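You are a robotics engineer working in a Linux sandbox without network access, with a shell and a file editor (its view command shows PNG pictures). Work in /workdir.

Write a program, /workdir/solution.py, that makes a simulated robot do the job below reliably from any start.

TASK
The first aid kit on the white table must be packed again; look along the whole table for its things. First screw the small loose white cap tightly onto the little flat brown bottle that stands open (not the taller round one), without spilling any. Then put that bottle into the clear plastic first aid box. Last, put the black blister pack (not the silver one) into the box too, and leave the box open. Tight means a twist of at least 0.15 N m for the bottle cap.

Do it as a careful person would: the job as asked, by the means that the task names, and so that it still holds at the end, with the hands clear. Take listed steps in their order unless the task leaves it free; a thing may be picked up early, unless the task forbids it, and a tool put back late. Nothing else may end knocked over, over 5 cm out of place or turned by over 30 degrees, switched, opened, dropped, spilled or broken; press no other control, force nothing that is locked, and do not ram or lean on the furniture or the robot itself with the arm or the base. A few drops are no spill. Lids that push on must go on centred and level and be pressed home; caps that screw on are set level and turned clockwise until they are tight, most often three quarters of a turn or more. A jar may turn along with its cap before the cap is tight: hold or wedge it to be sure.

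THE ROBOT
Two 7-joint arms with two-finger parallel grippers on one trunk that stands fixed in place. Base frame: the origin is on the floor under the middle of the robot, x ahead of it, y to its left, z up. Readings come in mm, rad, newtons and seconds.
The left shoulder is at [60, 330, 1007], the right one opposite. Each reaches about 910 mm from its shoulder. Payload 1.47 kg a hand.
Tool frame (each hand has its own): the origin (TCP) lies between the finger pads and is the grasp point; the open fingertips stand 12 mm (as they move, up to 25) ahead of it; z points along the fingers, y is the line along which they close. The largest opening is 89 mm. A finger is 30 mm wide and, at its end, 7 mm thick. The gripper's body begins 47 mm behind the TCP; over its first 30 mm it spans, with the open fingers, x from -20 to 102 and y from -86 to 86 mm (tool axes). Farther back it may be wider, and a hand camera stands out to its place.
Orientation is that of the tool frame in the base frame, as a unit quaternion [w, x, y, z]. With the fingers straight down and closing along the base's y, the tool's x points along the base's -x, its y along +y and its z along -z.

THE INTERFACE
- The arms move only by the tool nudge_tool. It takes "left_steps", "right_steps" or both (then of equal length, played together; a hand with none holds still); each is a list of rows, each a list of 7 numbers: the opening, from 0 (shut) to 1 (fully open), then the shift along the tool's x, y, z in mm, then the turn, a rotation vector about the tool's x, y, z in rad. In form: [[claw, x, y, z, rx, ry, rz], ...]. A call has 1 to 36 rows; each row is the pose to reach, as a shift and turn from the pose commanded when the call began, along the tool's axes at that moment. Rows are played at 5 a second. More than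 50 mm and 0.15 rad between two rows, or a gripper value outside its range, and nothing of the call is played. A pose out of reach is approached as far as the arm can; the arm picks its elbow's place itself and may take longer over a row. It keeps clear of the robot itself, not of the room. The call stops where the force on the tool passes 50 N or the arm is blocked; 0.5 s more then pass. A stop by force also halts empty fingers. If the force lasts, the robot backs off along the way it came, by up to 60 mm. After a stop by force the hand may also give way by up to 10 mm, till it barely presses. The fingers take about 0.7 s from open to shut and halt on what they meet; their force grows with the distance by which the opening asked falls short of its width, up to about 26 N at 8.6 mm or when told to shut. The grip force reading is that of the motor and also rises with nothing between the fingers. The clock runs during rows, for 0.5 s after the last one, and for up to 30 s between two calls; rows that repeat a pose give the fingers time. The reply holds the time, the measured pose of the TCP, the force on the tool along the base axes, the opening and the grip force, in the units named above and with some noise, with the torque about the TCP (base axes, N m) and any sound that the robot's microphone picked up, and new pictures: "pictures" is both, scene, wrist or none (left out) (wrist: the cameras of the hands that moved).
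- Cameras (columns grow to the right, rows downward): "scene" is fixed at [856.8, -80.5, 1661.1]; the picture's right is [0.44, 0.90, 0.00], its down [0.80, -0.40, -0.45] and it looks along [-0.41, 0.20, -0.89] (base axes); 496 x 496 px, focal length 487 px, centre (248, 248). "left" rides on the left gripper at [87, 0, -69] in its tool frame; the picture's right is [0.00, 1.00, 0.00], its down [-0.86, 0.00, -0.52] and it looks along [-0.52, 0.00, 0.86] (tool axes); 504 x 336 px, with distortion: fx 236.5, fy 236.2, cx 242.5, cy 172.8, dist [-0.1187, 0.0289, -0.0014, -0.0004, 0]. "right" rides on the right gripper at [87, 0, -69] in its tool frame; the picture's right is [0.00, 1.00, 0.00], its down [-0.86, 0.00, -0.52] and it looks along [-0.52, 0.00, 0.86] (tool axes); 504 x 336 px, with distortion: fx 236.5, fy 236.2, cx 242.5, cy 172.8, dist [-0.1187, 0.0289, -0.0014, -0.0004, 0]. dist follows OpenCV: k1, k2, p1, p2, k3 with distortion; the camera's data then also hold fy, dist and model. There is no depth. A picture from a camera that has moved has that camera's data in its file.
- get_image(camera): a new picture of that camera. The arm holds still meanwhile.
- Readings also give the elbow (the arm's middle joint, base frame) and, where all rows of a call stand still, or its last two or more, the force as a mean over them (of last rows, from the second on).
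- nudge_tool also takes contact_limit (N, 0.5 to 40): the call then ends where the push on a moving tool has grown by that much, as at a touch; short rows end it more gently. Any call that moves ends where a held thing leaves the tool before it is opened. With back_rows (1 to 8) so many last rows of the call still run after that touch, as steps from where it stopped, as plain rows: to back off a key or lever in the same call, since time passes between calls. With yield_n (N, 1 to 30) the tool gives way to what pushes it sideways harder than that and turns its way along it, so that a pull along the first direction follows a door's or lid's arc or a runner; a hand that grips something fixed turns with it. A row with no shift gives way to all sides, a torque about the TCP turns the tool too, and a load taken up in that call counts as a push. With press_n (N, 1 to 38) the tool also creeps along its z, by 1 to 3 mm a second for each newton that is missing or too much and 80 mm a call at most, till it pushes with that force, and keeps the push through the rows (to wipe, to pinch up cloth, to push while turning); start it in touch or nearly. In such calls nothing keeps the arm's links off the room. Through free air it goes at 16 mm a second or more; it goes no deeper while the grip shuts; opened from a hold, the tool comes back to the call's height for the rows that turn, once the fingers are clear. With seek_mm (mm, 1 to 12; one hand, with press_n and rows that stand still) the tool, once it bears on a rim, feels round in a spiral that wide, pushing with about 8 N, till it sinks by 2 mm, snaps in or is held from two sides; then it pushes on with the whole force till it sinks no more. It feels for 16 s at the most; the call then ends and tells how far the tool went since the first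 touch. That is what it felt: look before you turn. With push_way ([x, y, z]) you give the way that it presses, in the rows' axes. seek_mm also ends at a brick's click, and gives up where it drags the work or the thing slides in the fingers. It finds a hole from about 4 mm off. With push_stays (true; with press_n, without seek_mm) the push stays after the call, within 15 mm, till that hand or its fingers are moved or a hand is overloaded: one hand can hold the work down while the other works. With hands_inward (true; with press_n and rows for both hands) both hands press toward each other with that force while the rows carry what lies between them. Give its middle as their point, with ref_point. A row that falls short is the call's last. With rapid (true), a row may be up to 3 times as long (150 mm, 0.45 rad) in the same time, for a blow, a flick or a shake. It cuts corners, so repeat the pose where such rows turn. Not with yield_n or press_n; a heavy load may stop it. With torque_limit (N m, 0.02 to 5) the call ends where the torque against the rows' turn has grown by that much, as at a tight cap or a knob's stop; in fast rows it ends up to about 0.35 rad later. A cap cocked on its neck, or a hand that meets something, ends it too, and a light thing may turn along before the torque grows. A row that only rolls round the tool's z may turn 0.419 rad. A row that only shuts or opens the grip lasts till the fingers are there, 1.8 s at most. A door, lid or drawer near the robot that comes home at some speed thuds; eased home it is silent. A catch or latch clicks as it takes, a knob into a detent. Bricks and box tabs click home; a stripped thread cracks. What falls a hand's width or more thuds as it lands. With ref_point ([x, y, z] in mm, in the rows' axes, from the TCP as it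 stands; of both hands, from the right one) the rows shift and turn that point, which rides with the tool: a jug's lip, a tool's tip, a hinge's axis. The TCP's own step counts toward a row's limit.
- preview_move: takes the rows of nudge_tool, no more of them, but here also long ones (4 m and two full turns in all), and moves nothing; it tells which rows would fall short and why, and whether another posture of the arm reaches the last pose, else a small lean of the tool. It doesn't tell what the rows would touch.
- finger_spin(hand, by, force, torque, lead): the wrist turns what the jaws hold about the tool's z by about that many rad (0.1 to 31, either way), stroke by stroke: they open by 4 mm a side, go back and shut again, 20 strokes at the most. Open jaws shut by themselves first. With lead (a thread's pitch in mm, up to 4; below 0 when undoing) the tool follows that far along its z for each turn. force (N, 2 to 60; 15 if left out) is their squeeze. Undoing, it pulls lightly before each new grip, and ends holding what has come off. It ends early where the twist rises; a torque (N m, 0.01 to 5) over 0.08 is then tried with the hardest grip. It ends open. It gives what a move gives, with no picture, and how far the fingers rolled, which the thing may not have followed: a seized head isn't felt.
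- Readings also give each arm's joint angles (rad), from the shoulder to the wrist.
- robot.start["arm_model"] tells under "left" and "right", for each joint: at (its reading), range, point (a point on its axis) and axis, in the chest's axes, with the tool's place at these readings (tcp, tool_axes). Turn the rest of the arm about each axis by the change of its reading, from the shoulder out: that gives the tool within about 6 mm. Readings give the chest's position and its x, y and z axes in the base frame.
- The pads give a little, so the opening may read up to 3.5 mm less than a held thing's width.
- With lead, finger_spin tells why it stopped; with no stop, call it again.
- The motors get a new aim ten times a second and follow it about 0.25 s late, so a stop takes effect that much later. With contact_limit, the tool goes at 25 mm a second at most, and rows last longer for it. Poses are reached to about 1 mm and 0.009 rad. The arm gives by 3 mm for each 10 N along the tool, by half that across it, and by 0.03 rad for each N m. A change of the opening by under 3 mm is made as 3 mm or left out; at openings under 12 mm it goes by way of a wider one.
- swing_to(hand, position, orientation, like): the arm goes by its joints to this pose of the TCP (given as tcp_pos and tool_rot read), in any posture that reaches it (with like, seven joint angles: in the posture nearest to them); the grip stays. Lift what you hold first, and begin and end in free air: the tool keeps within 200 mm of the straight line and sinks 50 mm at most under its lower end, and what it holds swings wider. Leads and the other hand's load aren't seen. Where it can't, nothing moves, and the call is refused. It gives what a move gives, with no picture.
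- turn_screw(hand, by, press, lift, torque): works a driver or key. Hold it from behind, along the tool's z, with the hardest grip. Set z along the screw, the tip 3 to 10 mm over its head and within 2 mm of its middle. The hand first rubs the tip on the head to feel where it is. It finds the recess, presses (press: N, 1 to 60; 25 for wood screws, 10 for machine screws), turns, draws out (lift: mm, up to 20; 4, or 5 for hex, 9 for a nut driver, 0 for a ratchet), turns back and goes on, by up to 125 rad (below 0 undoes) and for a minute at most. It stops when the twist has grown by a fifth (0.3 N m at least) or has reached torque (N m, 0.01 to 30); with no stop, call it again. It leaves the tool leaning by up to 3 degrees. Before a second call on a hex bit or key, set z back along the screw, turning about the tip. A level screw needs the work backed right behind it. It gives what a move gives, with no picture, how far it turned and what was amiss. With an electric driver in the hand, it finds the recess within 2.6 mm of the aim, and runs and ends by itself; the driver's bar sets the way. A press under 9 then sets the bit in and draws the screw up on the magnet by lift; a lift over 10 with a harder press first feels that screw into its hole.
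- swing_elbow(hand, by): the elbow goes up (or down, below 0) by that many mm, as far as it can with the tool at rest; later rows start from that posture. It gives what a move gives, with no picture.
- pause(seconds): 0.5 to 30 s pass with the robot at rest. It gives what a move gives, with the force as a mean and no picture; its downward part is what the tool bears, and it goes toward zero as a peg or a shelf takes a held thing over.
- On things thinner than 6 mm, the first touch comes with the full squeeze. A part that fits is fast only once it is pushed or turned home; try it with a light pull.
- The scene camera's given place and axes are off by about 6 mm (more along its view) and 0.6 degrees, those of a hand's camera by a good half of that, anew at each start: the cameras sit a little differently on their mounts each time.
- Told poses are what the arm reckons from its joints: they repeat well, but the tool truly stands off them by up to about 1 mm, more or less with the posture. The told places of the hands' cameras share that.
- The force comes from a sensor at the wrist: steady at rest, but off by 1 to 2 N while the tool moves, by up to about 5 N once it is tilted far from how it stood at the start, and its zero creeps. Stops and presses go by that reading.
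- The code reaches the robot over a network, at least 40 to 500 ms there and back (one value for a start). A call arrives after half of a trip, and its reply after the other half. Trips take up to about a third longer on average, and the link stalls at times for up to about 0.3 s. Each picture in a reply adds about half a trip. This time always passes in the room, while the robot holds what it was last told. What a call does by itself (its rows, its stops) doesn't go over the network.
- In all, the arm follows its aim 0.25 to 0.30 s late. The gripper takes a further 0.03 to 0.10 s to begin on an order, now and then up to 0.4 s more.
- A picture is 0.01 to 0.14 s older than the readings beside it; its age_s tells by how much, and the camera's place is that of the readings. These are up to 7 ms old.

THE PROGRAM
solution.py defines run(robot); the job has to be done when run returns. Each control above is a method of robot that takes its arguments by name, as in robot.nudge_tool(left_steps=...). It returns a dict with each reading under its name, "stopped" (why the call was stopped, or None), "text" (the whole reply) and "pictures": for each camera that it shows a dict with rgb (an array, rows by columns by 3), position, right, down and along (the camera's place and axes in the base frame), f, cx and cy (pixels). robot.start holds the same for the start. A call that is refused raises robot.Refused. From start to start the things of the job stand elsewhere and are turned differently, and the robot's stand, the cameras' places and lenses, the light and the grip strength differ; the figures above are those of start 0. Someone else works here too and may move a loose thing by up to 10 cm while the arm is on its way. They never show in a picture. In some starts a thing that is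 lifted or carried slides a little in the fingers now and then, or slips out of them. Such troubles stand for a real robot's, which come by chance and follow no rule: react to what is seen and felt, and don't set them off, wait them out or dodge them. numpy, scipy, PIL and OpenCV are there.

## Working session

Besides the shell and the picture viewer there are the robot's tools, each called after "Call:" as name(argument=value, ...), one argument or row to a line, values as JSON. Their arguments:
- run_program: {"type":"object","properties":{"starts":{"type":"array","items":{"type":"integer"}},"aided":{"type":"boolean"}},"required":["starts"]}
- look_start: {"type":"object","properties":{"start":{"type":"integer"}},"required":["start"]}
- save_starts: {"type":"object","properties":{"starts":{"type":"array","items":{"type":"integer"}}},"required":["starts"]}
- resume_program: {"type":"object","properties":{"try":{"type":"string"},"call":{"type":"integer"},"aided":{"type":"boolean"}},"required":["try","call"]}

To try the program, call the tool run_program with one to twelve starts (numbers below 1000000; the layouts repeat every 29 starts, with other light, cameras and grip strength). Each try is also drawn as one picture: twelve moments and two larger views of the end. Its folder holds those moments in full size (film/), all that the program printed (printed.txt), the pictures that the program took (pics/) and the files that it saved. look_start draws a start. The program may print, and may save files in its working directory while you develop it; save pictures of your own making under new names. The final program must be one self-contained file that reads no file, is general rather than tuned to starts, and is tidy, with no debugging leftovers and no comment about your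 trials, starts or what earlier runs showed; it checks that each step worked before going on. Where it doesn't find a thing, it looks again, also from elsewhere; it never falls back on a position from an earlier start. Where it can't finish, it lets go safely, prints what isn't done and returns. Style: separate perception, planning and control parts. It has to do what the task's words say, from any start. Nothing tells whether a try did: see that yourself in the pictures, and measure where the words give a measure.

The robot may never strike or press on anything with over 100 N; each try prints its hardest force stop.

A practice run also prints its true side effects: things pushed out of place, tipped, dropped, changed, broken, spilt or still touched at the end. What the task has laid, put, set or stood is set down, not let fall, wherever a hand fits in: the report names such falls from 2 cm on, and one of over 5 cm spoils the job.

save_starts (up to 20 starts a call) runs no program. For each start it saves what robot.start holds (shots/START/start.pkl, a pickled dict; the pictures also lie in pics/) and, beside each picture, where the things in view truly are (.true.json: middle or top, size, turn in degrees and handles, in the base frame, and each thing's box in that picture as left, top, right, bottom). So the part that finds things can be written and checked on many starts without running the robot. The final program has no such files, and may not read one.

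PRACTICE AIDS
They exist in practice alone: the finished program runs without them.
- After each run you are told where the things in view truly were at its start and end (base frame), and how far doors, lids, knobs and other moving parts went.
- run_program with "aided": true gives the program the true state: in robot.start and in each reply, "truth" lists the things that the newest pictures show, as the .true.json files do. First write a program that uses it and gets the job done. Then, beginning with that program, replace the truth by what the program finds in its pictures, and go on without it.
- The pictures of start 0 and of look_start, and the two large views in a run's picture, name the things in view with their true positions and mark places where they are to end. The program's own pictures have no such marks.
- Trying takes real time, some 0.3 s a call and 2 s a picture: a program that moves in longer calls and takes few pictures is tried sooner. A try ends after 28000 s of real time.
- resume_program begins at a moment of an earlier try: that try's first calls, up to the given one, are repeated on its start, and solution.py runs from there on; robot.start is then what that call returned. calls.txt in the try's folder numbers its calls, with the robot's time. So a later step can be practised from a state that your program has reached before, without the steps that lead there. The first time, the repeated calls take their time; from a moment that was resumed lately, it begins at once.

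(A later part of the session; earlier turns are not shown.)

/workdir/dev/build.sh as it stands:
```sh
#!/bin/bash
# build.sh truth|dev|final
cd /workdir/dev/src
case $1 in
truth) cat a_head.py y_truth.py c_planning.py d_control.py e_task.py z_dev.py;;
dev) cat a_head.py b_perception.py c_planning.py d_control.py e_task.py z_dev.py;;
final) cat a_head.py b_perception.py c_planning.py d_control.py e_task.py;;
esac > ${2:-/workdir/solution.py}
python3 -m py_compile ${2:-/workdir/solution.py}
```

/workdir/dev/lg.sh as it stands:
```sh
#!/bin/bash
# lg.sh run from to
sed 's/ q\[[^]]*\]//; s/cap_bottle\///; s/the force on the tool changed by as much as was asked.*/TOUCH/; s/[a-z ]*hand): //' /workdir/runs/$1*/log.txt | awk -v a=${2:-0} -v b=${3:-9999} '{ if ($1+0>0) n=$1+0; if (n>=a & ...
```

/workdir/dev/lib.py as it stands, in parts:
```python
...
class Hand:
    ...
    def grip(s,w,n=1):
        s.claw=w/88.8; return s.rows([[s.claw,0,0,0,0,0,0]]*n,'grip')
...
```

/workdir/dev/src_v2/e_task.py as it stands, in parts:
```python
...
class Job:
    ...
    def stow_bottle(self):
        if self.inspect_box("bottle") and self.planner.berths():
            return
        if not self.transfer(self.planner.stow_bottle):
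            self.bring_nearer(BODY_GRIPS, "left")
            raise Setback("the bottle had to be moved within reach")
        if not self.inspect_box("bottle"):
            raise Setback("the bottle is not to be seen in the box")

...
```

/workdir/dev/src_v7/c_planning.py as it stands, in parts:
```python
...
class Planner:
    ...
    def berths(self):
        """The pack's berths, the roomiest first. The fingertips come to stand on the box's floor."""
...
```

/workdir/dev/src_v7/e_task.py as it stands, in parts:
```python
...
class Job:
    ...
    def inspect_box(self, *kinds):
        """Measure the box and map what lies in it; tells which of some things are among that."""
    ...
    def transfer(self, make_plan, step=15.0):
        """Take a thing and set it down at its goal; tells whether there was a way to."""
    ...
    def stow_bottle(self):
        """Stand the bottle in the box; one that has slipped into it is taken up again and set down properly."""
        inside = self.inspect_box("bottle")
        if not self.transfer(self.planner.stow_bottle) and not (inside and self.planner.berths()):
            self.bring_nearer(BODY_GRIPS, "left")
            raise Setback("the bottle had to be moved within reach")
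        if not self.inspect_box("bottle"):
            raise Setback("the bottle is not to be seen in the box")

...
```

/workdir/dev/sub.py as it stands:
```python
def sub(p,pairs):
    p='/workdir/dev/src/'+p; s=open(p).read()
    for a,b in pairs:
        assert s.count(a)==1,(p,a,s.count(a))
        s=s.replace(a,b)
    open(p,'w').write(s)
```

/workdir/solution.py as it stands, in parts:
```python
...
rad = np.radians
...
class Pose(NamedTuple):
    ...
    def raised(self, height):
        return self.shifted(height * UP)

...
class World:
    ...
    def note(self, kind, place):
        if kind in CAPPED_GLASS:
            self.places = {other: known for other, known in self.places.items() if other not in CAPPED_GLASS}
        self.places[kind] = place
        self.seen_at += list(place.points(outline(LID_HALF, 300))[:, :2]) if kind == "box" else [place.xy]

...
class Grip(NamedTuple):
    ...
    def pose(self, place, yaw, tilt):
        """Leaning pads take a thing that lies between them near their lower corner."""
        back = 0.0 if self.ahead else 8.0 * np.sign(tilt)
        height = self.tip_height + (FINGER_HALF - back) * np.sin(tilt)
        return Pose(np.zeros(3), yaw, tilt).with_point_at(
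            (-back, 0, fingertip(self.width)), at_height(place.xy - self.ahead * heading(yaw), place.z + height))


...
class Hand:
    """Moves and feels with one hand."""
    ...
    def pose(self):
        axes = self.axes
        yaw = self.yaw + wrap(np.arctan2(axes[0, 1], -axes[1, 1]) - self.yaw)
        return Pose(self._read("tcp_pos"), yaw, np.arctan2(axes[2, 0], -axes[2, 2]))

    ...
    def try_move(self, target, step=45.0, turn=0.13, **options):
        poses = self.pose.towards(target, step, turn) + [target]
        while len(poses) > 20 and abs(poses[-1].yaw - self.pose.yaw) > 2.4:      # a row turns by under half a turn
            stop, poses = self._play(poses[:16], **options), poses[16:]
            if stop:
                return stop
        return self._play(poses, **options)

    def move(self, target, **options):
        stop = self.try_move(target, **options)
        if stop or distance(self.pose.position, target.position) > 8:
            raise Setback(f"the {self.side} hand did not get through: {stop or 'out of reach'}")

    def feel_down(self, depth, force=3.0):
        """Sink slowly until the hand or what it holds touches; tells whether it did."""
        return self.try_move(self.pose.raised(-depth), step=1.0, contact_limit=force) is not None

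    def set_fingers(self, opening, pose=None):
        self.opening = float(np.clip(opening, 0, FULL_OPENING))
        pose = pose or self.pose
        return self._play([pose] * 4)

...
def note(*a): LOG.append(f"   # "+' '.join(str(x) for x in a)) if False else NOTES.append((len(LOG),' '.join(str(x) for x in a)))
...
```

Call:
run_program(
  starts=[216,217,218],
  aided=true,
)

```text
start 216: the program ran to its end; ended at 885 s after 374 calls; force stops 0; side effects: antiseptic bottle was dropped, not set down; antiseptic bottle was let fall 7 cm into its place; picture: runs/042_start216/film.png
truly, at the start (base frame, mm): antiseptic bottle middle [634.0, -39.0, 773.0], turned -149.0 degrees; first aid box middle [736.0, 211.0, 770.0], turned 1.0 degrees; blister pack middle [572.0, 307.0, 732.0], turned 116.0 degrees; surgical tape roll middle [689.0, 130.0, 757.0], turned 90.0 degrees; gauze bandage middle [694.0, 217.0, 751.0]; cotton wool roll middle [737.0, 288.0, 753.0]; first aid lid middle [736.0, 210.0, 736.0], turned -179.0 degrees; bottle cap middle [610.0, -110.0, 737.0], turned 0.0 degrees
truly, at the end (base frame, mm): antiseptic bottle middle [778.0, 138.0, 779.0], turned -179.0 degrees; first aid box middle [738.0, 212.0, 770.0], turned 1.0 degrees; blister pack middle [760.0, 213.0, 738.0], turned 92.0 degrees; contents list middle [585.0, -345.0, 731.0], its own corners [[538.0, -422.0, 730.0], [643.0, -415.0, 730.0], [632.0, -268.0, 730.0], [528.0, -275.0, 731.0]], 100% lying open; rubber stamp middle [550.0, -525.0, 769.0], turned 80.0 degrees; lid middle [655.0, -590.0, 859.0], turned 80.0 degrees; hand gel pump bottle middle [560.0, -615.0, 818.0], turned 100.0 degrees; blister pack middle [695.0, -310.0, 732.0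], turned 14.0 degrees; gauze bandage middle [696.0, 217.0, 751.0]; inspection card middle [655.0, -485.0, 730.0], its own corners [[602.0, -528.0, 730.0], [712.0, -522.0, 730.0], [708.0, -442.0, 730.0], [598.0, -448.0, 730.0]], 100% lying open; tweezer arm middle [707.0, -391.0, 735.0], turned to -0.0 degrees (shut 0.0, open 2.0); cotton wool roll middle [738.0, 288.0, 753.0]; tweezers middle [700.0, -390.0, 732.0], turned 84.0 degrees; surgical tape roll middle [692.0, 130.0, 756.0], turned 93.0 degrees; medicine bottle middle [655.0, -590.0, 798.0], turned 80.0 degrees; Monday lid middle [772.0, -322.0, 754.0], turned to -0.0 degrees (shut 0.0, open 125.0)
truly, parts that move: hand gel pump bottle pump slides from 0 (shut) to 13 (open) mm: -0 at the start, -0 to -0 on the way, -0 at the end; tweezer arm turns from 0 (shut) to 2 (open) degrees: -0 at the start, -0 to -0 on the way, -0 at the end; Monday lid turns from 0 (shut) to 125 (open) degrees: -0 at the start, -0 to -0 on the way, -0 at the end; Tuesday lid turns from 0 (shut) to 125 (open) degrees: -0 at the start, -0 to -0 on the way, -0 at the end; Wednesday lid turns from 0 (shut) to 125 (open) degrees: -0 at the start, -0 to -0 on the way, -0 at the end; Thursday lid turns from 0 (shut) to 125 (open) degrees: -0 at the start, -0 to -0 on the way, -0 at the end; Friday lid turns from 0 (shut) to 125 (open) degrees: -0 at the start, -0 to -0 on the way, -0 at the end; Saturday lid turns from 0 (shut) to 125 (open) degrees: -0 at the start, -0 to -0 on the way, -0 at the end
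The cap is tight: 0.27 N m after 356 degrees.
Attempt 1: the flat brown bottle slipped out of the fingers.
Attempt 2: there is no way to stand the fallen bottle up.
Attempt 3: there is no way to stand the fallen bottle up.
Attempt 4: the flat brown bottle slipped out of the fingers.
Attempt 5: dropped in the box.
The kit is packed.

start 217: the program ran to its end; ended at 760 s after 407 calls; force stops 0; side effects: antiseptic bottle was dropped, not set down; antiseptic bottle was let fall 7 cm into its place; picture: runs/042_start217/film.png
truly, at the start (base frame, mm): antiseptic bottle middle [738.0, -235.0, 773.0], turned 69.0 degrees; first aid box middle [786.0, 211.0, 770.0], turned 1.0 degrees; blister pack middle [607.0, 347.0, 732.0], turned 152.0 degrees; surgical tape roll middle [739.0, 130.0, 757.0], turned 90.0 degrees; gauze bandage middle [744.0, 217.0, 751.0]
truly, at the end (base frame, mm): antiseptic bottle middle [832.0, 155.0, 779.0], turned -95.0 degrees; first aid box middle [786.0, 211.0, 770.0], turned 1.0 degrees; blister pack middle [807.0, 215.0, 738.0], turned -180.0 degrees; contents list middle [635.0, -345.0, 731.0], its own corners [[588.0, -422.0, 730.0], [693.0, -415.0, 730.0], [682.0, -268.0, 730.0], [578.0, -275.0, 731.0]], 100% lying open; rubber stamp middle [600.0, -525.0, 769.0], turned 80.0 degrees; blister pack middle [745.0, -310.0, 732.0], turned 14.0 degrees; gauze bandage middle [744.0, 217.0, 751.0]; inspection card middle [705.0, -485.0, 730.0], its own corners [[652.0, -528.0, 730.0], [762.0, -522.0, 730.0], [758.0, -442.0, 730.0], [648.0, -448.0, 730.0]], 100% lying open; tweezer arm middle [757.0, -391.0, 735.0], turned to -0.0 degrees (shut 0.0, open 2.0); tweezers middle [750.0, -390.0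, 732.0], turned 84.0 degrees; cotton wool roll middle [787.0, 288.0, 753.0]; surgical tape roll middle [739.0, 130.0, 757.0], turned 90.0 degrees
truly, parts that move: hand gel pump bottle pump slides from 0 (shut) to 13 (open) mm: -0 at the start, -0 to -0 on the way, -0 at the end; tweezer arm turns from 0 (shut) to 2 (open) degrees: -0 at the start, -0 to -0 on the way, -0 at the end; Monday lid turns from 0 (shut) to 125 (open) degrees: -0 at the start, -0 to -0 on the way, -0 at the end; Tuesday lid turns from 0 (shut) to 125 (open) degrees: -0 at the start, -0 to -0 on the way, -0 at the end; Wednesday lid turns from 0 (shut) to 125 (open) degrees: -0 at the start, -0 to -0 on the way, -0 at the end; Thursday lid turns from 0 (shut) to 125 (open) degrees: -0 at the start, -0 to -0 on the way, -0 at the end; Friday lid turns from 0 (shut) to 125 (open) degrees: -0 at the start, -0 to -0 on the way, -0 at the end; Saturday lid turns from 0 (shut) to 125 (open) degrees: -0 at the start, -0 to -0 on the way, -0 at the end
The cap is tight: 0.24 N m after 352 degrees.
Attempt 1: the flat brown bottle slipped out of the fingers.
Attempt 2: the flat brown bottle slipped out of the fingers.
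Attempt 3: the fallen bottle slipped out of the fingers.
Attempt 4: dropped in the box.
The kit is packed.

start 218: the program ran to its end; ended at 659 s after 345 calls; force stops 0; side effects: antiseptic bottle was dropped, not set down; antiseptic bottle was let fall 6 cm into its place; picture: runs/042_start218/film.png
truly, at the start (base frame, mm): antiseptic bottle middle [595.0, 226.0, 773.0], turned -52.0 degrees; first aid box middle [736.0, 211.0, 770.0], turned 1.0 degrees; blister pack middle [556.0, 392.0, 732.0], turned -113.0 degrees; bottle cap middle [610.0, -110.0, 737.0], turned 0.0 degrees; surgical tape roll middle [689.0, 130.0, 757.0], turned 90.0 degrees; contents list middle [585.0, -345.0, 731.0], its own corners [[538.0, -422.0, 730.0], [643.0, -415.0, 730.0], [632.0, -268.0, 730.0], [528.0, -275.0, 731.0]], 100% lying open; crepe bandage middle [780.0, 48.0, 750.0]; cotton wool roll middle [737.0, 288.0, 753.0]; gauze bandage middle [694.0, 217.0, 751.0]
truly, at the end (base frame, mm): antiseptic bottle middle [779.0, 139.0, 779.0], turned -178.0 degrees; first aid box middle [738.0, 212.0, 770.0], turned 2.0 degrees; blister pack middle [761.0, 213.0, 738.0], turned -90.0 degrees; contents list middle [585.0, -345.0, 731.0], its own corners [[538.0, -422.0, 730.0], [643.0, -415.0, 730.0], [632.0, -268.0, 730.0], [528.0, -275.0, 731.0]], 100% lying open; rubber stamp middle [550.0, -525.0, 769.0], turned 80.0 degrees; hand gel pump bottle middle [560.0, -615.0, 818.0], turned 100.0 degrees; blister pack middle [695.0, -310.0, 732.0], turned 14.0 degrees; gauze bandage middle [697.0, 217.0, 751.0]; cotton wool roll middle [738.0, 288.0, 753.0]; surgical tape roll middle [693.0, 130.0, 756.0], turned 94.0 degrees; Monday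 lid middle [772.0, -322.0, 754.0], turned to -0.0 degrees (shut 0.0, open 125.0); first aid lid middle [736.0, 211.0, 736.0], turned -179.0 degrees; bottle cap middle [779.0, 139.0, 819.0], turned -114.0 degrees
truly, parts that move: tweezer arm turns from 0 (shut) to 2 (open) degrees: -0 at the start, -0 to -0 on the way, -0 at the end; Monday lid turns from 0 (shut) to 125 (open) degrees: -0 at the start, -0 to -0 on the way, -0 at the end; Tuesday lid turns from 0 (shut) to 125 (open) degrees: -0 at the start, -0 to -0 on the way, -0 at the end; Wednesday lid turns from 0 (shut) to 125 (open) degrees: -0 at the start, -0 to -0 on the way, -0 at the end; Thursday lid turns from 0 (shut) to 125 (open) degrees: -0 at the start, -0 to -0 on the way, -0 at the end; Friday lid turns from 0 (shut) to 125 (open) degrees: -0 at the start, -0 to -0 on the way, -0 at the end; Saturday lid turns from 0 (shut) to 125 (open) degrees: -0 at the start, -0 to -0 on the way, -0 at the end; hand gel pump bottle pump slides from 0 (shut) to 13 (open) mm: -0 at the start, -0 to -0 on the way, -0 at the end
The cap is tight: 0.25 N m after 354 degrees.
Attempt 1: the flat brown bottle slipped out of the fingers.
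Attempt 2: the flat brown bottle slipped out of the fingers.
Attempt 3: dropped in the box.
The kit is packed.
```

```bash
cd /workdir/dev; cat > ev.sh <<'EOF'
awk '/DROPPED/{f=1} {if ($1+0>0) n=$1+0} f&&/# /{print n,$0} f&&/drag |close_on\/grasp\/move|set_down /{print $1,$3,$4,$5,$6,$7,$8,$10}' /workdir/runs/$1/log.txt | grep -v "locate box\|edge\|pack\|face.* None \|side.* None " | sed 's/ *# locate bottle//; s/persist\///; s/stand_bottle_up/SU/' | cut -c1-130
EOF
for s in 216 217; do echo == $s; bash ev.sh 042_start$s; done
```

```text
== 216
103     # DROPPED [31.4, 0.0, 0.0]
103     # PRINT Attempt 1: the flat brown bottle slipped out of the fingers.
121  None LYING [635.0, 98.0, 750.0] 3.9s
121 on its face  [624.2, 94.7, 348.1] LYING [635.0, 98.0, 750.0] ERR [4.8, 10.3, -94.6] L0.47 4.0s
121     # PRINT Attempt 2: there is no way to stand the fallen bottle up.
135  None LYING [635.0, 98.0, 750.0] 4.7s
135 on its face  [623.7, 94.5, 348.4] LYING [635.0, 98.0, 750.0] ERR [4.6, 10.7, -94.3] L0.47 4.7s
135     # PRINT Attempt 3: there is no way to stand the fallen bottle up.
149  None LYING [635.0, 98.0, 750.0] 4.0s
149 on its face  [631.6, 87.0, 434.2] LYING [635.0, 98.0, 750.0] ERR [-1.9, 1.9, -8.5] L0.44 4.6s
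152 on its face  [631.5, 88.1, 76.0] LYING [635.0, 98.0, 750.0] ERR [-0.7, 2.2, -6.7] L0.65 0.5s
154 on its face  [632.1, 90.1, 83.9] LYING [635.0, 98.0, 750.0] ERR [1.3, 1.9, 1.2] L0.60 0.7s
155 l SU/transfer/close_on/grasp/move/_nudge [630.3,83.7,759.3] y76 t30 F[0.4,0.5,0.2] w76.0/0.0
167 on its face  [576.0, 88.1, 109.4] LYING [573.0, 97.0, 744.0] ERR [0.1, 0.0, 0.5] L0.90 0.4s
169 on its face  [576.2, 88.3, 108.9] LYING [573.0, 97.0, 744.0] ERR [0.3, -0.2, 0.0] L0.91 0.9s
170 l SU/transfer/close_on/grasp/move/_nudge [571.6,101.4,757.8] y-71 t56 F[0.8,0.0,0.3] w76.4/0.0
193  [563.3, 112.6, 18.4] ERR [0.3, 0.6, -0.6] L0.73 3.1s
198 in None TRUE [563.0, 112.0, 773.0] 0.0s
202  [563.5, 112.5, 17.6] ERR [0.5, 0.5, -1.4] L0.84 0.4s
204  [563.6, 112.1, 19.8] ERR [0.6, 0.1, 0.8] L0.81 0.3s
205 l stow_bottle/transfer/close_on/grasp/move/_nudge [566.2,112.9,791.6] y17 t12 F[0.3,0.5,0.6] w54.4/0.1
213     # DROPPED [0.0, 65.6, 0.0]
213     # PRINT Attempt 4: the flat brown bottle slipped out of the fingers.
230  None LYING [581.0, 143.0, 744.0] 4.0s
230 on its face  [590.2, 146.7, 193.8] LYING [581.0, 143.0, 744.0] ERR [-0.3, -1.3, -0.6] L0.80 3.8s
233 on its face  [589.2, 144.1, 193.1] LYING [581.0, 143.0, 744.0] ERR [1.2, 1.0, -1.3] L0.85 0.6s
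235 on its face  [587.8, 143.3, 193.8] LYING [581.0, 143.0, 744.0] ERR [2.9, 1.4, -0.6] L0.88 0.8s
236 l SU/transfer/close_on/grasp/move/_nudge [589.5,144.8,754.9] y13 t-0 F[0.4,0.5,0.5] w76.0/0.0
247 on its face  [561.5, 148.6, -110.3] LYING [558.0, 139.0, 744.0] ERR [-0.7, -0.2, 0.4] L0.81 0.6s
249 on its face  [562.3, 148.5, -110.2] LYING [558.0, 139.0, 744.0] ERR [-0.9, 0.6, 0.5] L0.84 0.6s
250 l SU/transfer/close_on/grasp/move/_nudge [557.4,137.4,758.7] y70 t50 F[0.3,0.4,0.3] w76.4/0.1
273  [551.8, 121.5, 158.2] ERR [0.8, 0.5, -1.8] L0.77 3.4s
273 on its side  [549.5, 124.1, 153.9] ERR [-1.5, 3.1, -6.1] L0.43 3.6s
278 in None TRUE [551.0, 121.0, 773.0] 0.0s
282  [551.6, 120.8, 160.5] ERR [0.6, -0.2, 0.5] L0.83 0.3s
284  [551.5, 120.7, 160.4] ERR [0.5, -0.3, 0.4] L0.83 0.4s
285 l stow_bottle/transfer/close_on/grasp/move/_nudge [554.6,119.0,791.6] y-19 t12 F[0.2,0.1,0.5] w54.4/0.1
296     # DROPPED [0.0, 0.0, 0.0]
296     # PRINT Attempt 5: dropped in the box.
313  None TRUE [778.0, 138.0, 779.0] 2.3s
313 in [778.5, 138.6, -1.2] ERR [0.5, 0.6, -2.2] L0.77 1.7s
313 on its face in [793.1, 202.9, 195.2] ERR [15.1, 64.9, 14.2] L0.40 3.0s
313 on its side in [784.3, 143.1, 189.0] ERR [6.3, 5.1, 8.0] L0.50 2.7s
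318 in [779.4, 138.0, -0.9] ERR [1.4, 0.0, -1.9] L0.77 0.9s
324 in [779.0, 137.8, -0.6] ERR [1.0, -0.2, -1.6] L0.78 0.9s
349 in [779.0, 138.0, -0.6] ERR [1.0, 0.0, -1.6] L0.79 0.7s
372 in [779.3, 138.0, -1.0] ERR [1.3, 0.0, -2.0] L0.78 1.0s
== 217
104     # DROPPED [31.4, 0.0, 0.0]
104     # PRINT Attempt 1: the flat brown bottle slipped out of the fingers.
122  None LYING [741.0, 59.0, 744.0] 3.2s
122 on its face  [732.6, 60.6, 1.2] LYING [741.0, 59.0, 744.0] L0.56 3.8s
125 on its face  [731.4, 59.4, 0.2] LYING [741.0, 59.0, 744.0] ERR [-0.0, 0.7, -1.3] L0.90 0.5s
127 on its face  [731.1, 57.9, 2.2] LYING [741.0, 59.0, 744.0] ERR [-0.4, -0.9, 0.7] L0.87 0.8s
131 on its face  [718.8, 8.3, 361.0] LYING [728.0, 8.0, 744.0] ERR [0.3, 1.0, -3.4] L0.86 0.6s
137 on its face  [718.8, 6.4, 364.2] LYING [728.0, 8.0, 744.0] ERR [0.2, -0.9, -0.2] L0.92 0.4s
139 on its face  [718.0, 7.2, 5.0] LYING [728.0, 8.0, 744.0] ERR [-0.6, 0.0, 0.6] L0.95 0.9s
140 l SU/transfer/close_on/grasp/move/_nudge [722.1,6.2,764.2] y4 t12 F[-0.3,-0.2,-0.3] w75.7/0.0
152 on its face  [600.1, 55.4, 242.5] LYING [596.0, 47.0, 744.0] ERR [0.1, -0.1, -0.9] L0.81 0.9s
154 on its face  [601.1, 56.2, 243.3] LYING [596.0, 47.0, 744.0] ERR [-1.0, 0.4, -0.2] L0.83 0.5s
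155 l SU/transfer/close_on/grasp/move/_nudge [594.0,45.2,759.1] y62 t50 F[-0.3,0.1,-0.2] w76.4/0.0
179  [586.9, 29.8, 151.8] ERR [-0.1, -0.2, -1.2] L0.79 2.8s
179 on its side  [589.4, 28.8, 146.4] ERR [2.4, -1.2, -6.6] L0.46 2.7s
184 in None TRUE [587.0, 30.0, 773.0] 0.0s
188  [586.4, 30.2, 152.5] ERR [-0.6, 0.2, -0.5] L0.88 0.5s
190  [586.9, 29.9, 150.1] ERR [-0.1, -0.1, -2.9] L0.86 0.4s
191 l stow_bottle/transfer/close_on/grasp/move/_nudge [586.7,28.4,790.1] y62 t22 F[-0.4,0.0,-0.3] w75.7/0.0
199     # DROPPED [0.0, 65.6, 0.0]
199     # PRINT Attempt 2: the flat brown bottle slipped out of the fingers.
215  None LYING [641.0, 63.0, 744.0] 4.9s
215 on its face  [646.9, 70.2, 236.9] LYING [641.0, 63.0, 744.0] ERR [0.2, 1.2, -1.4] L0.73 5.1s
218 on its face  [645.2, 70.8, 237.2] LYING [641.0, 63.0, 744.0] ERR [0.7, -0.5, -1.1] L0.85 0.5s
220 on its face  [646.8, 70.4, 235.1] LYING [641.0, 63.0, 744.0] ERR [0.1, 1.0, -3.2] L0.84 0.6s
221 l SU/transfer/close_on/grasp/move/_nudge [645.1,71.1,755.3] y-123 t-0 F[-0.2,-0.1,-0.3] w76.4/0.1
232 on its face  [602.9, 55.7, 242.8] LYING [599.0, 47.0, 744.0] ERR [0.0, -0.5, -0.0] L0.85 0.4s
234 on its face  [603.4, 57.2, 242.0] LYING [599.0, 47.0, 744.0] ERR [-1.6, -0.8, -0.8] L0.83 0.5s
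235 l SU/transfer/close_on/grasp/move/_nudge [597.4,44.6,758.9] y63 t50 F[-0.2,0.1,-0.4] w76.4/0.1
239     # PRINT Attempt 3: the fallen bottle slipped out of the fingers.
258  None LYING [598.0, 50.0, 744.0] 4.8s
258 on its face  [601.2, 58.1, 68.3] LYING [598.0, 50.0, 744.0] ERR [0.8, -0.1, -179.6] L0.67 4.0s
261 on its face  [601.0, 59.5, 247.7] LYING [598.0, 50.0, 744.0] ERR [-0.4, -0.8, -0.2] L0.87 0.5s
265 on its face  [600.5, 58.7, 248.5] LYING [598.0, 50.0, 744.0] ERR [0.5, -1.0, 0.6] L0.91 0.4s
267 on its face  [601.4, 59.9, 247.5] LYING [598.0, 50.0, 744.0] ERR [-0.9, -0.6, -0.4] L0.89 0.4s
268 l SU/transfer/close_on/grasp/move/_nudge [600.7,58.8,755.5] y-112 t0 F[-0.3,-0.3,-0.2] w75.7/0.1
279 on its face  [601.4, 60.0, 243.5] LYING [597.0, 51.0, 744.0] ERR [-0.5, -0.2, 0.7] L0.85 0.5s
281 on its face  [601.7, 60.6, 243.6] LYING [597.0, 51.0, 744.0] ERR [-1.2, -0.2, 0.9] L0.81 0.4s
282 l SU/transfer/close_on/grasp/move/_nudge [595.6,49.1,759.0] y64 t50 F[-0.2,0.1,-0.2] w76.4/0.0
305  [589.7, 35.4, 151.7] ERR [0.7, 0.4, -1.3] L0.80 2.7s
305 on its side  [592.1, 34.1, 148.5] ERR [3.1, -0.9, -4.5] L0.48 2.7s
310 in None TRUE [589.0, 35.0, 773.0] 0.0s
314  [589.6, 35.6, 153.2] ERR [0.6, 0.6, 0.2] L0.87 0.4s
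316  [589.1, 35.1, 153.6] ERR [0.1, 0.1, 0.6] L0.87 0.4s
317 l stow_bottle/transfer/close_on/grasp/move/_nudge [588.9,34.6,789.8] y63 t22 F[-0.2,-0.1,0.0] w76.4/0.1
328     # DROPPED [0.0, 0.0, 0.0]
328     # PRINT Attempt 4: dropped in the box.
345  None TRUE [831.0, 155.0, 779.0] 1.5s
345 in [831.5, 153.8, 83.7] ERR [0.5, -1.2, -1.3] L0.71 1.2s
345 on its side in [833.9, 162.4, 259.9] ERR [2.9, 7.4, -5.1] L0.52 2.3s
350 in [832.4, 153.9, 85.5] ERR [1.4, -1.1, 0.5] L0.90 0.7s
356 in [832.7, 153.7, 85.9] ERR [1.7, -1.3, 0.9] L0.89 0.7s
381 in [832.2, 153.9, 86.1] ERR [1.2, -1.1, 1.1] L0.89 0.7s
405 in [832.7, 154.1, 86.0] ERR [0.7, -0.9, 1.0] L0.90 0.8s
```

```bash
cd /workdir/dev; python3 - <<'EOF'
from sub import sub
sub('e_task.py',[
("""        \"\"\"Stand the bottle in the box; one that has slipped into it is taken up again and set down properly.\"\"\"
        inside = self.inspect_box("bottle")
        if not self.transfer(self.planner.stow_bottle) and not (inside and self.planner.berths()):
""","""        if self.inspect_box("bottle") and self.planner.berths():
            return
        if not self.transfer(self.planner.stow_bottle):
""")])
EOF
./lg.sh 042_start217 235 242 220; ./lg.sh 042_start217 282 292 220
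```

```text
235 457.6 l persist/stand_bottle_up/transfer/close_on/grasp/move/_nudge [597.4,44.6,758.9] y63 t50 F[-0.2,0.1,-0.4] Tz-0.02 w76.4/0.1 e141  
236 459.0 l persist/stand_bottle_up/transfer/close_on/grasp/set_fingers/_nudge [597.8,45.7,758.9] y63 t50 F[-0.1,0.0,-0.4] Tz0.0 w60.5/0.1 e141  
237 460.9 l persist/stand_bottle_up/transfer/close_on/grasp/set_fingers/_nudge [597.3,44.7,759.0] y63 t50 F[-0.2,-0.1,-0.4] Tz0.0 w52.0/16.3 e140  
238 462.3 l persist/stand_bottle_up/transfer/carry/carry/carry/_nudge [597.0,45.5,791.7] y63 t50 F[-0.2,0.0,-0.5] Tz-0.02 w45.5/0.1 e147the held thing left the tool; the commanded pose is now the measu 
239 463.7 l persist/stand_bottle_up/transfer/carry/carry/carry/set_fingers/_nudge [597.3,45.4,791.8] y63 t50 F[-0.3,0.0,-0.5] Tz-0.03 w45.5/0.0 e147  
    # PRINT Attempt 3: the fallen bottle slipped out of the fingers.
240 465.1 l persist/let_go/set_fingers/_nudge [597.3,45.4,791.8] y63 t50 F[-0.2,-0.1,-0.5] Tz-0.02 w67.6/0.1 e147  
241 466.3 l persist/let_go/park/withdraw/move/_nudge [597.3,44.5,879.8] y62 t50 F[-0.1,0.3,-0.4] Tz-0.02 w67.6/0.0 e161  
242 467.7 l persist/let_go/park/withdraw/move/_nudge [571.4,58.5,979.5] y63 t50 F[-0.2,0.1,-0.6] Tz-0.02 w67.6/0.1 e189  
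282 545.1 l persist/stand_bottle_up/transfer/close_on/grasp/move/_nudge [595.6,49.1,759.0] y64 t50 F[-0.2,0.1,-0.2] Tz-0.01 w76.4/0.0 e141  
283 546.5 l persist/stand_bottle_up/transfer/close_on/grasp/set_fingers/_nudge [595.6,49.2,758.9] y64 t50 F[-0.4,0.0,-0.3] Tz-0.03 w60.5/0.1 e141  
284 547.9 l persist/stand_bottle_up/transfer/close_on/grasp/set_fingers/_nudge [596.9,49.6,759.1] y63 t50 F[-0.1,0.1,-0.4] Tz-0.01 w52.0/16.1 e140  
285 549.5 l persist/stand_bottle_up/transfer/carry/carry/carry/_nudge [595.7,49.4,792.2] y63 t50 F[-0.3,0.1,-0.8] Tz-0.02 w52.0/16.6 e150  
286 555.3 l persist/stand_bottle_up/transfer/carry/carry/carry/_nudge [595.2,49.0,793.1] y63 t-40 F[-0.2,-0.2,-1.0] Tz0.01 w52.0/16.7 e358  
287 558.7 l persist/stand_bottle_up/transfer/set_down/set_down/_nudge [596.8,48.1,776.2] y63 t-40 F[-0.4,-0.3,-0.1] Tz0.05 w52.0/16.5 e356TOUCH
288 560.1 l persist/stand_bottle_up/transfer/set_down/set_down/set_fingers/_nudge [596.2,48.5,776.1] y63 t-40 F[-0.4,-0.3,-0.1] Tz0.02 w61.6/0.0 e357  
289 562.3 l persist/stand_bottle_up/transfer/move/_nudge [596.4,49.3,881.4] y63 t-40 F[-0.3,-0.3,-0.4] Tz0.0 w61.6/0.1 e356  
290 563.6 l persist/stand_bottle_up/survey/withdraw/move/_nudge [573.4,61.2,980.2] y63 t-40 F[-0.4,-0.3,-0.2] Tz0.02 w61.6/0.0 e362  
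291 565.6 l persist/stand_bottle_up/survey/swing [700.1,199.8,999.5] y-0 t25 F[-0.1,-0.4,-0.5] Tz0.02 w61.6/0.1 e300  
292 567.2 l persist/stand_bottle_up/survey/set_fingers/_nudge [700.1,200.0,999.7] y-0 t25 F[-0.1,-0.3,-0.3] Tz0.03 w88.3/0.0 e300  
```

```bash
cd /workdir/dev; cat > src/x_drop.py <<'EOF'


# ---- practice only: lay the capped bottle on its side, to exercise the recovery ----
_carry=Hand.carry; DROP=['side']
def carry(self,pose,grip,step):
    if DROP and grip.kind=='bottle' and pose.position[2]-self.pose.position[2]>60:
        DROP.pop(); p=self.pose.raised(5); _carry(self,p,grip,step); p=p._replace(tilt=p.tilt+rad(58)); self.try_move(p); self.feel_down(25,2.5)
        self.set_fingers(self.width+8); self.set_fingers(self.width+12); self.move(self.pose.raised(70)); self.move(self.pose._replace(tilt=.2)); note('DROPPED'); return False
    return _carry(self,pose,grip,step)
Hand.carry=carry
EOF
./build.sh dev; cat src/x_drop.py >> /workdir/solution.py; python3 -m py_compile /workdir/solution.py
```

```text
(no output)
```

Call:
run_program(
  starts=[210,215],
  aided=true,
)

```text
start 210: the program ran to its end; ended at 472 s after 249 calls; force stops 0; side effects: none; picture: runs/043_start210/film.png
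truly, at the start (base frame, mm): antiseptic bottle middle [540.0, -202.0, 773.0], turned -127.0 degrees; first aid box middle [686.0, 211.0, 770.0], turned 1.0 degrees; blister pack middle [495.0, 320.0, 732.0], turned -126.0 degrees; bottle cap middle [560.0, -110.0, 737.0], turned 0.0 degrees; contents list middle [535.0, -345.0, 731.0], its own corners [[488.0, -422.0, 730.0], [593.0, -415.0, 730.0], [582.0, -268.0, 730.0], [478.0, -275.0, 731.0]], 100% lying open; surgical tape roll middle [639.0, 130.0, 757.0], turned 90.0 degrees; blister pack middle [645.0, -310.0, 732.0], turned 14.0 degrees
truly, at the end (base frame, mm): antiseptic bottle middle [724.0, 138.0, 779.0], turned 1.0 degrees; first aid box middle [686.0, 211.0, 770.0], turned 1.0 degrees; blister pack middle [709.0, 211.0, 738.0], turned -94.0 degrees; contents list middle [535.0, -345.0, 731.0], its own corners [[488.0, -422.0, 730.0], [593.0, -415.0, 730.0], [582.0, -268.0, 730.0], [478.0, -275.0, 731.0]], 100% lying open; rubber stamp middle [500.0, -525.0, 769.0], turned 80.0 degrees; blister pack middle [645.0, -310.0, 732.0], turned 14.0 degrees; gauze bandage middle [644.0, 217.0, 751.0]; tweezer arm middle [657.0, -391.0, 735.0], turned to -0.0 degrees (shut 0.0, open 2.0); cotton wool roll middle [687.0, 288.0, 753.0]; hand gel pump bottle middle [510.0, -615.0, 818.0], turned 100.0 degrees; inspection card middle [605.0, -485.0, 730.0], its own corners [[552.0, -528.0, 730.0], [662.0, -522.0, 730.0], [658.0, -442.0, 730.0], [548.0, -448.0, 730.0]], 100% lying open; tweezers middle [650.0, -390.0, 732.0], turned 84.0 degrees; surgical tape roll middle [639.0, 130.0, 757.0], turned 90.0 degrees; Monday lid middle [722.0, -322.0, 754.0], turned to -0.0 degrees (shut 0.0, open 125.0);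 medicine bottle middle [605.0, -590.0, 798.0], turned 80.0 degrees; bottle cap middle [724.0, 138.0, 819.0], turned 77.0 degrees
truly, parts that move: hand gel pump bottle pump slides from 0 (shut) to 13 (open) mm: -0 at the start, -0 to -0 on the way, -0 at the end; tweezer arm turns from 0 (shut) to 2 (open) degrees: -0 at the start, -0 to -0 on the way, -0 at the end; Monday lid turns from 0 (shut) to 125 (open) degrees: -0 at the start, -0 to -0 on the way, -0 at the end; Tuesday lid turns from 0 (shut) to 125 (open) degrees: -0 at the start, -0 to -0 on the way, -0 at the end; Wednesday lid turns from 0 (shut) to 125 (open) degrees: -0 at the start, -0 to -0 on the way, -0 at the end; Thursday lid turns from 0 (shut) to 125 (open) degrees: -0 at the start, -0 to -0 on the way, -0 at the end; Friday lid turns from 0 (shut) to 125 (open) degrees: -0 at the start, -0 to -0 on the way, -0 at the end; Saturday lid turns from 0 (shut) to 125 (open) degrees: -0 at the start, -0 to -0 on the way, -0 at the end
The cap is tight: 0.26 N m after 356 degrees.
Attempt 1: the flat brown bottle slipped out of the fingers.
The kit is packed.

start 215: the program ran to its end; ended at 559 s after 258 calls; force stops 0; side effects: none; picture: runs/043_start215/film.png
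truly, at the start (base frame, mm): antiseptic bottle middle [518.0, 123.0, 773.0], turned 92.0 degrees; first aid box middle [636.0, 211.0, 770.0], turned 1.0 degrees; blister pack middle [455.0, 396.0, 732.0], turned 61.0 degrees; bottle cap middle [510.0, -110.0, 737.0], turned 0.0 degrees; gauze bandage middle [594.0, 217.0, 751.0]; surgical tape roll middle [589.0, 130.0, 757.0], turned 90.0 degrees; cotton wool roll middle [637.0, 288.0, 753.0]; first aid lid middle [636.0, 210.0, 736.0], turned -179.0 degrees
truly, at the end (base frame, mm): antiseptic bottle middle [675.0, 136.0, 779.0], turned -179.0 degrees; first aid box middle [636.0, 211.0, 770.0], turned 1.0 degrees; blister pack middle [657.0, 208.0, 738.0], turned 90.0 degrees; contents list middle [485.0, -345.0, 731.0], its own corners [[438.0, -422.0, 730.0], [543.0, -415.0, 730.0], [532.0, -268.0, 730.0], [428.0, -275.0, 731.0]], 100% lying open; blister pack middle [595.0, -310.0, 732.0], turned 14.0 degrees; gauze bandage middle [594.0, 217.0, 751.0]; rubber stamp middle [450.0, -525.0, 769.0], turned 80.0 degrees; cotton wool roll middle [637.0, 288.0, 753.0]; tweezer arm middle [607.0, -391.0, 735.0], turned to -0.0 degrees (shut 0.0, open 2.0); inspection card middle [555.0, -485.0, 730.0], its own corners [[502.0, -528.0, 730.0], [612.0, -522.0, 730.0], [608.0, -442.0, 730.0], [498.0, -448.0, 730.0]], 100% lying open; surgical tape roll middle [589.0, 130.0, 757.0], turned 90.0 degrees; bottle cap middle [675.0, 136.0, 819.0], turned 77.0 degrees; hand gel pump bottle middle [460.0, -615.0, 818.0], turned 100.0 degrees; first aid lid middle [636.0, 210.0, 736.0], turned -179.0 degrees; medicine bottle middle [555.0, -590.0, 798.0], turned 80.0 degrees; wipe sachet middle [744.0, 307.0, 732.0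]
truly, parts that move: tweezer arm turns from 0 (shut) to 2 (open) degrees: -0 at the start, -0 to -0 on the way, -0 at the end; Monday lid turns from 0 (shut) to 125 (open) degrees: -0 at the start, -0 to -0 on the way, -0 at the end; Tuesday lid turns from 0 (shut) to 125 (open) degrees: -0 at the start, -0 to -0 on the way, -0 at the end; Wednesday lid turns from 0 (shut) to 125 (open) degrees: -0 at the start, -0 to -0 on the way, -0 at the end; Thursday lid turns from 0 (shut) to 125 (open) degrees: -0 at the start, -0 to -0 on the way, -0 at the end; Friday lid turns from 0 (shut) to 125 (open) degrees: -0 at the start, -0 to -0 on the way, -0 at the end; Saturday lid turns from 0 (shut) to 125 (open) degrees: -0 at the start, -0 to -0 on the way, -0 at the end; Sunday lid turns from 0 (shut) to 125 (open) degrees: -0 at the start, -0 to -0 on the way, -0 at the end
The cap is tight: 0.26 N m after 355 degrees.
Attempt 1: the flat brown bottle slipped out of the fingers.
The kit is packed.
```

```bash
cd /workdir/dev; cat build.sh; ./build.sh final; wc /workdir/solution.py; ls src; cp -r src src_v8
```

```text
#!/bin/bash
# build.sh truth|dev|final
cd /workdir/dev/src
case $1 in
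truth) cat a_head.py y_truth.py c_planning.py d_control.py e_task.py z_dev.py;;
dev) cat a_head.py b_perception.py c_planning.py d_control.py e_task.py z_dev.py;;
final) cat a_head.py b_perception.py c_planning.py d_control.py e_task.py;;
esac > ${2:-/workdir/solution.py}
python3 -m py_compile ${2:-/workdir/solution.py}
  1978  11516 101916 /workdir/solution.py
a_head.py
b_perception.py
c_planning.py
d_control.py
e_task.py
x_drop.py
y_truth.py
z_dev.py
```

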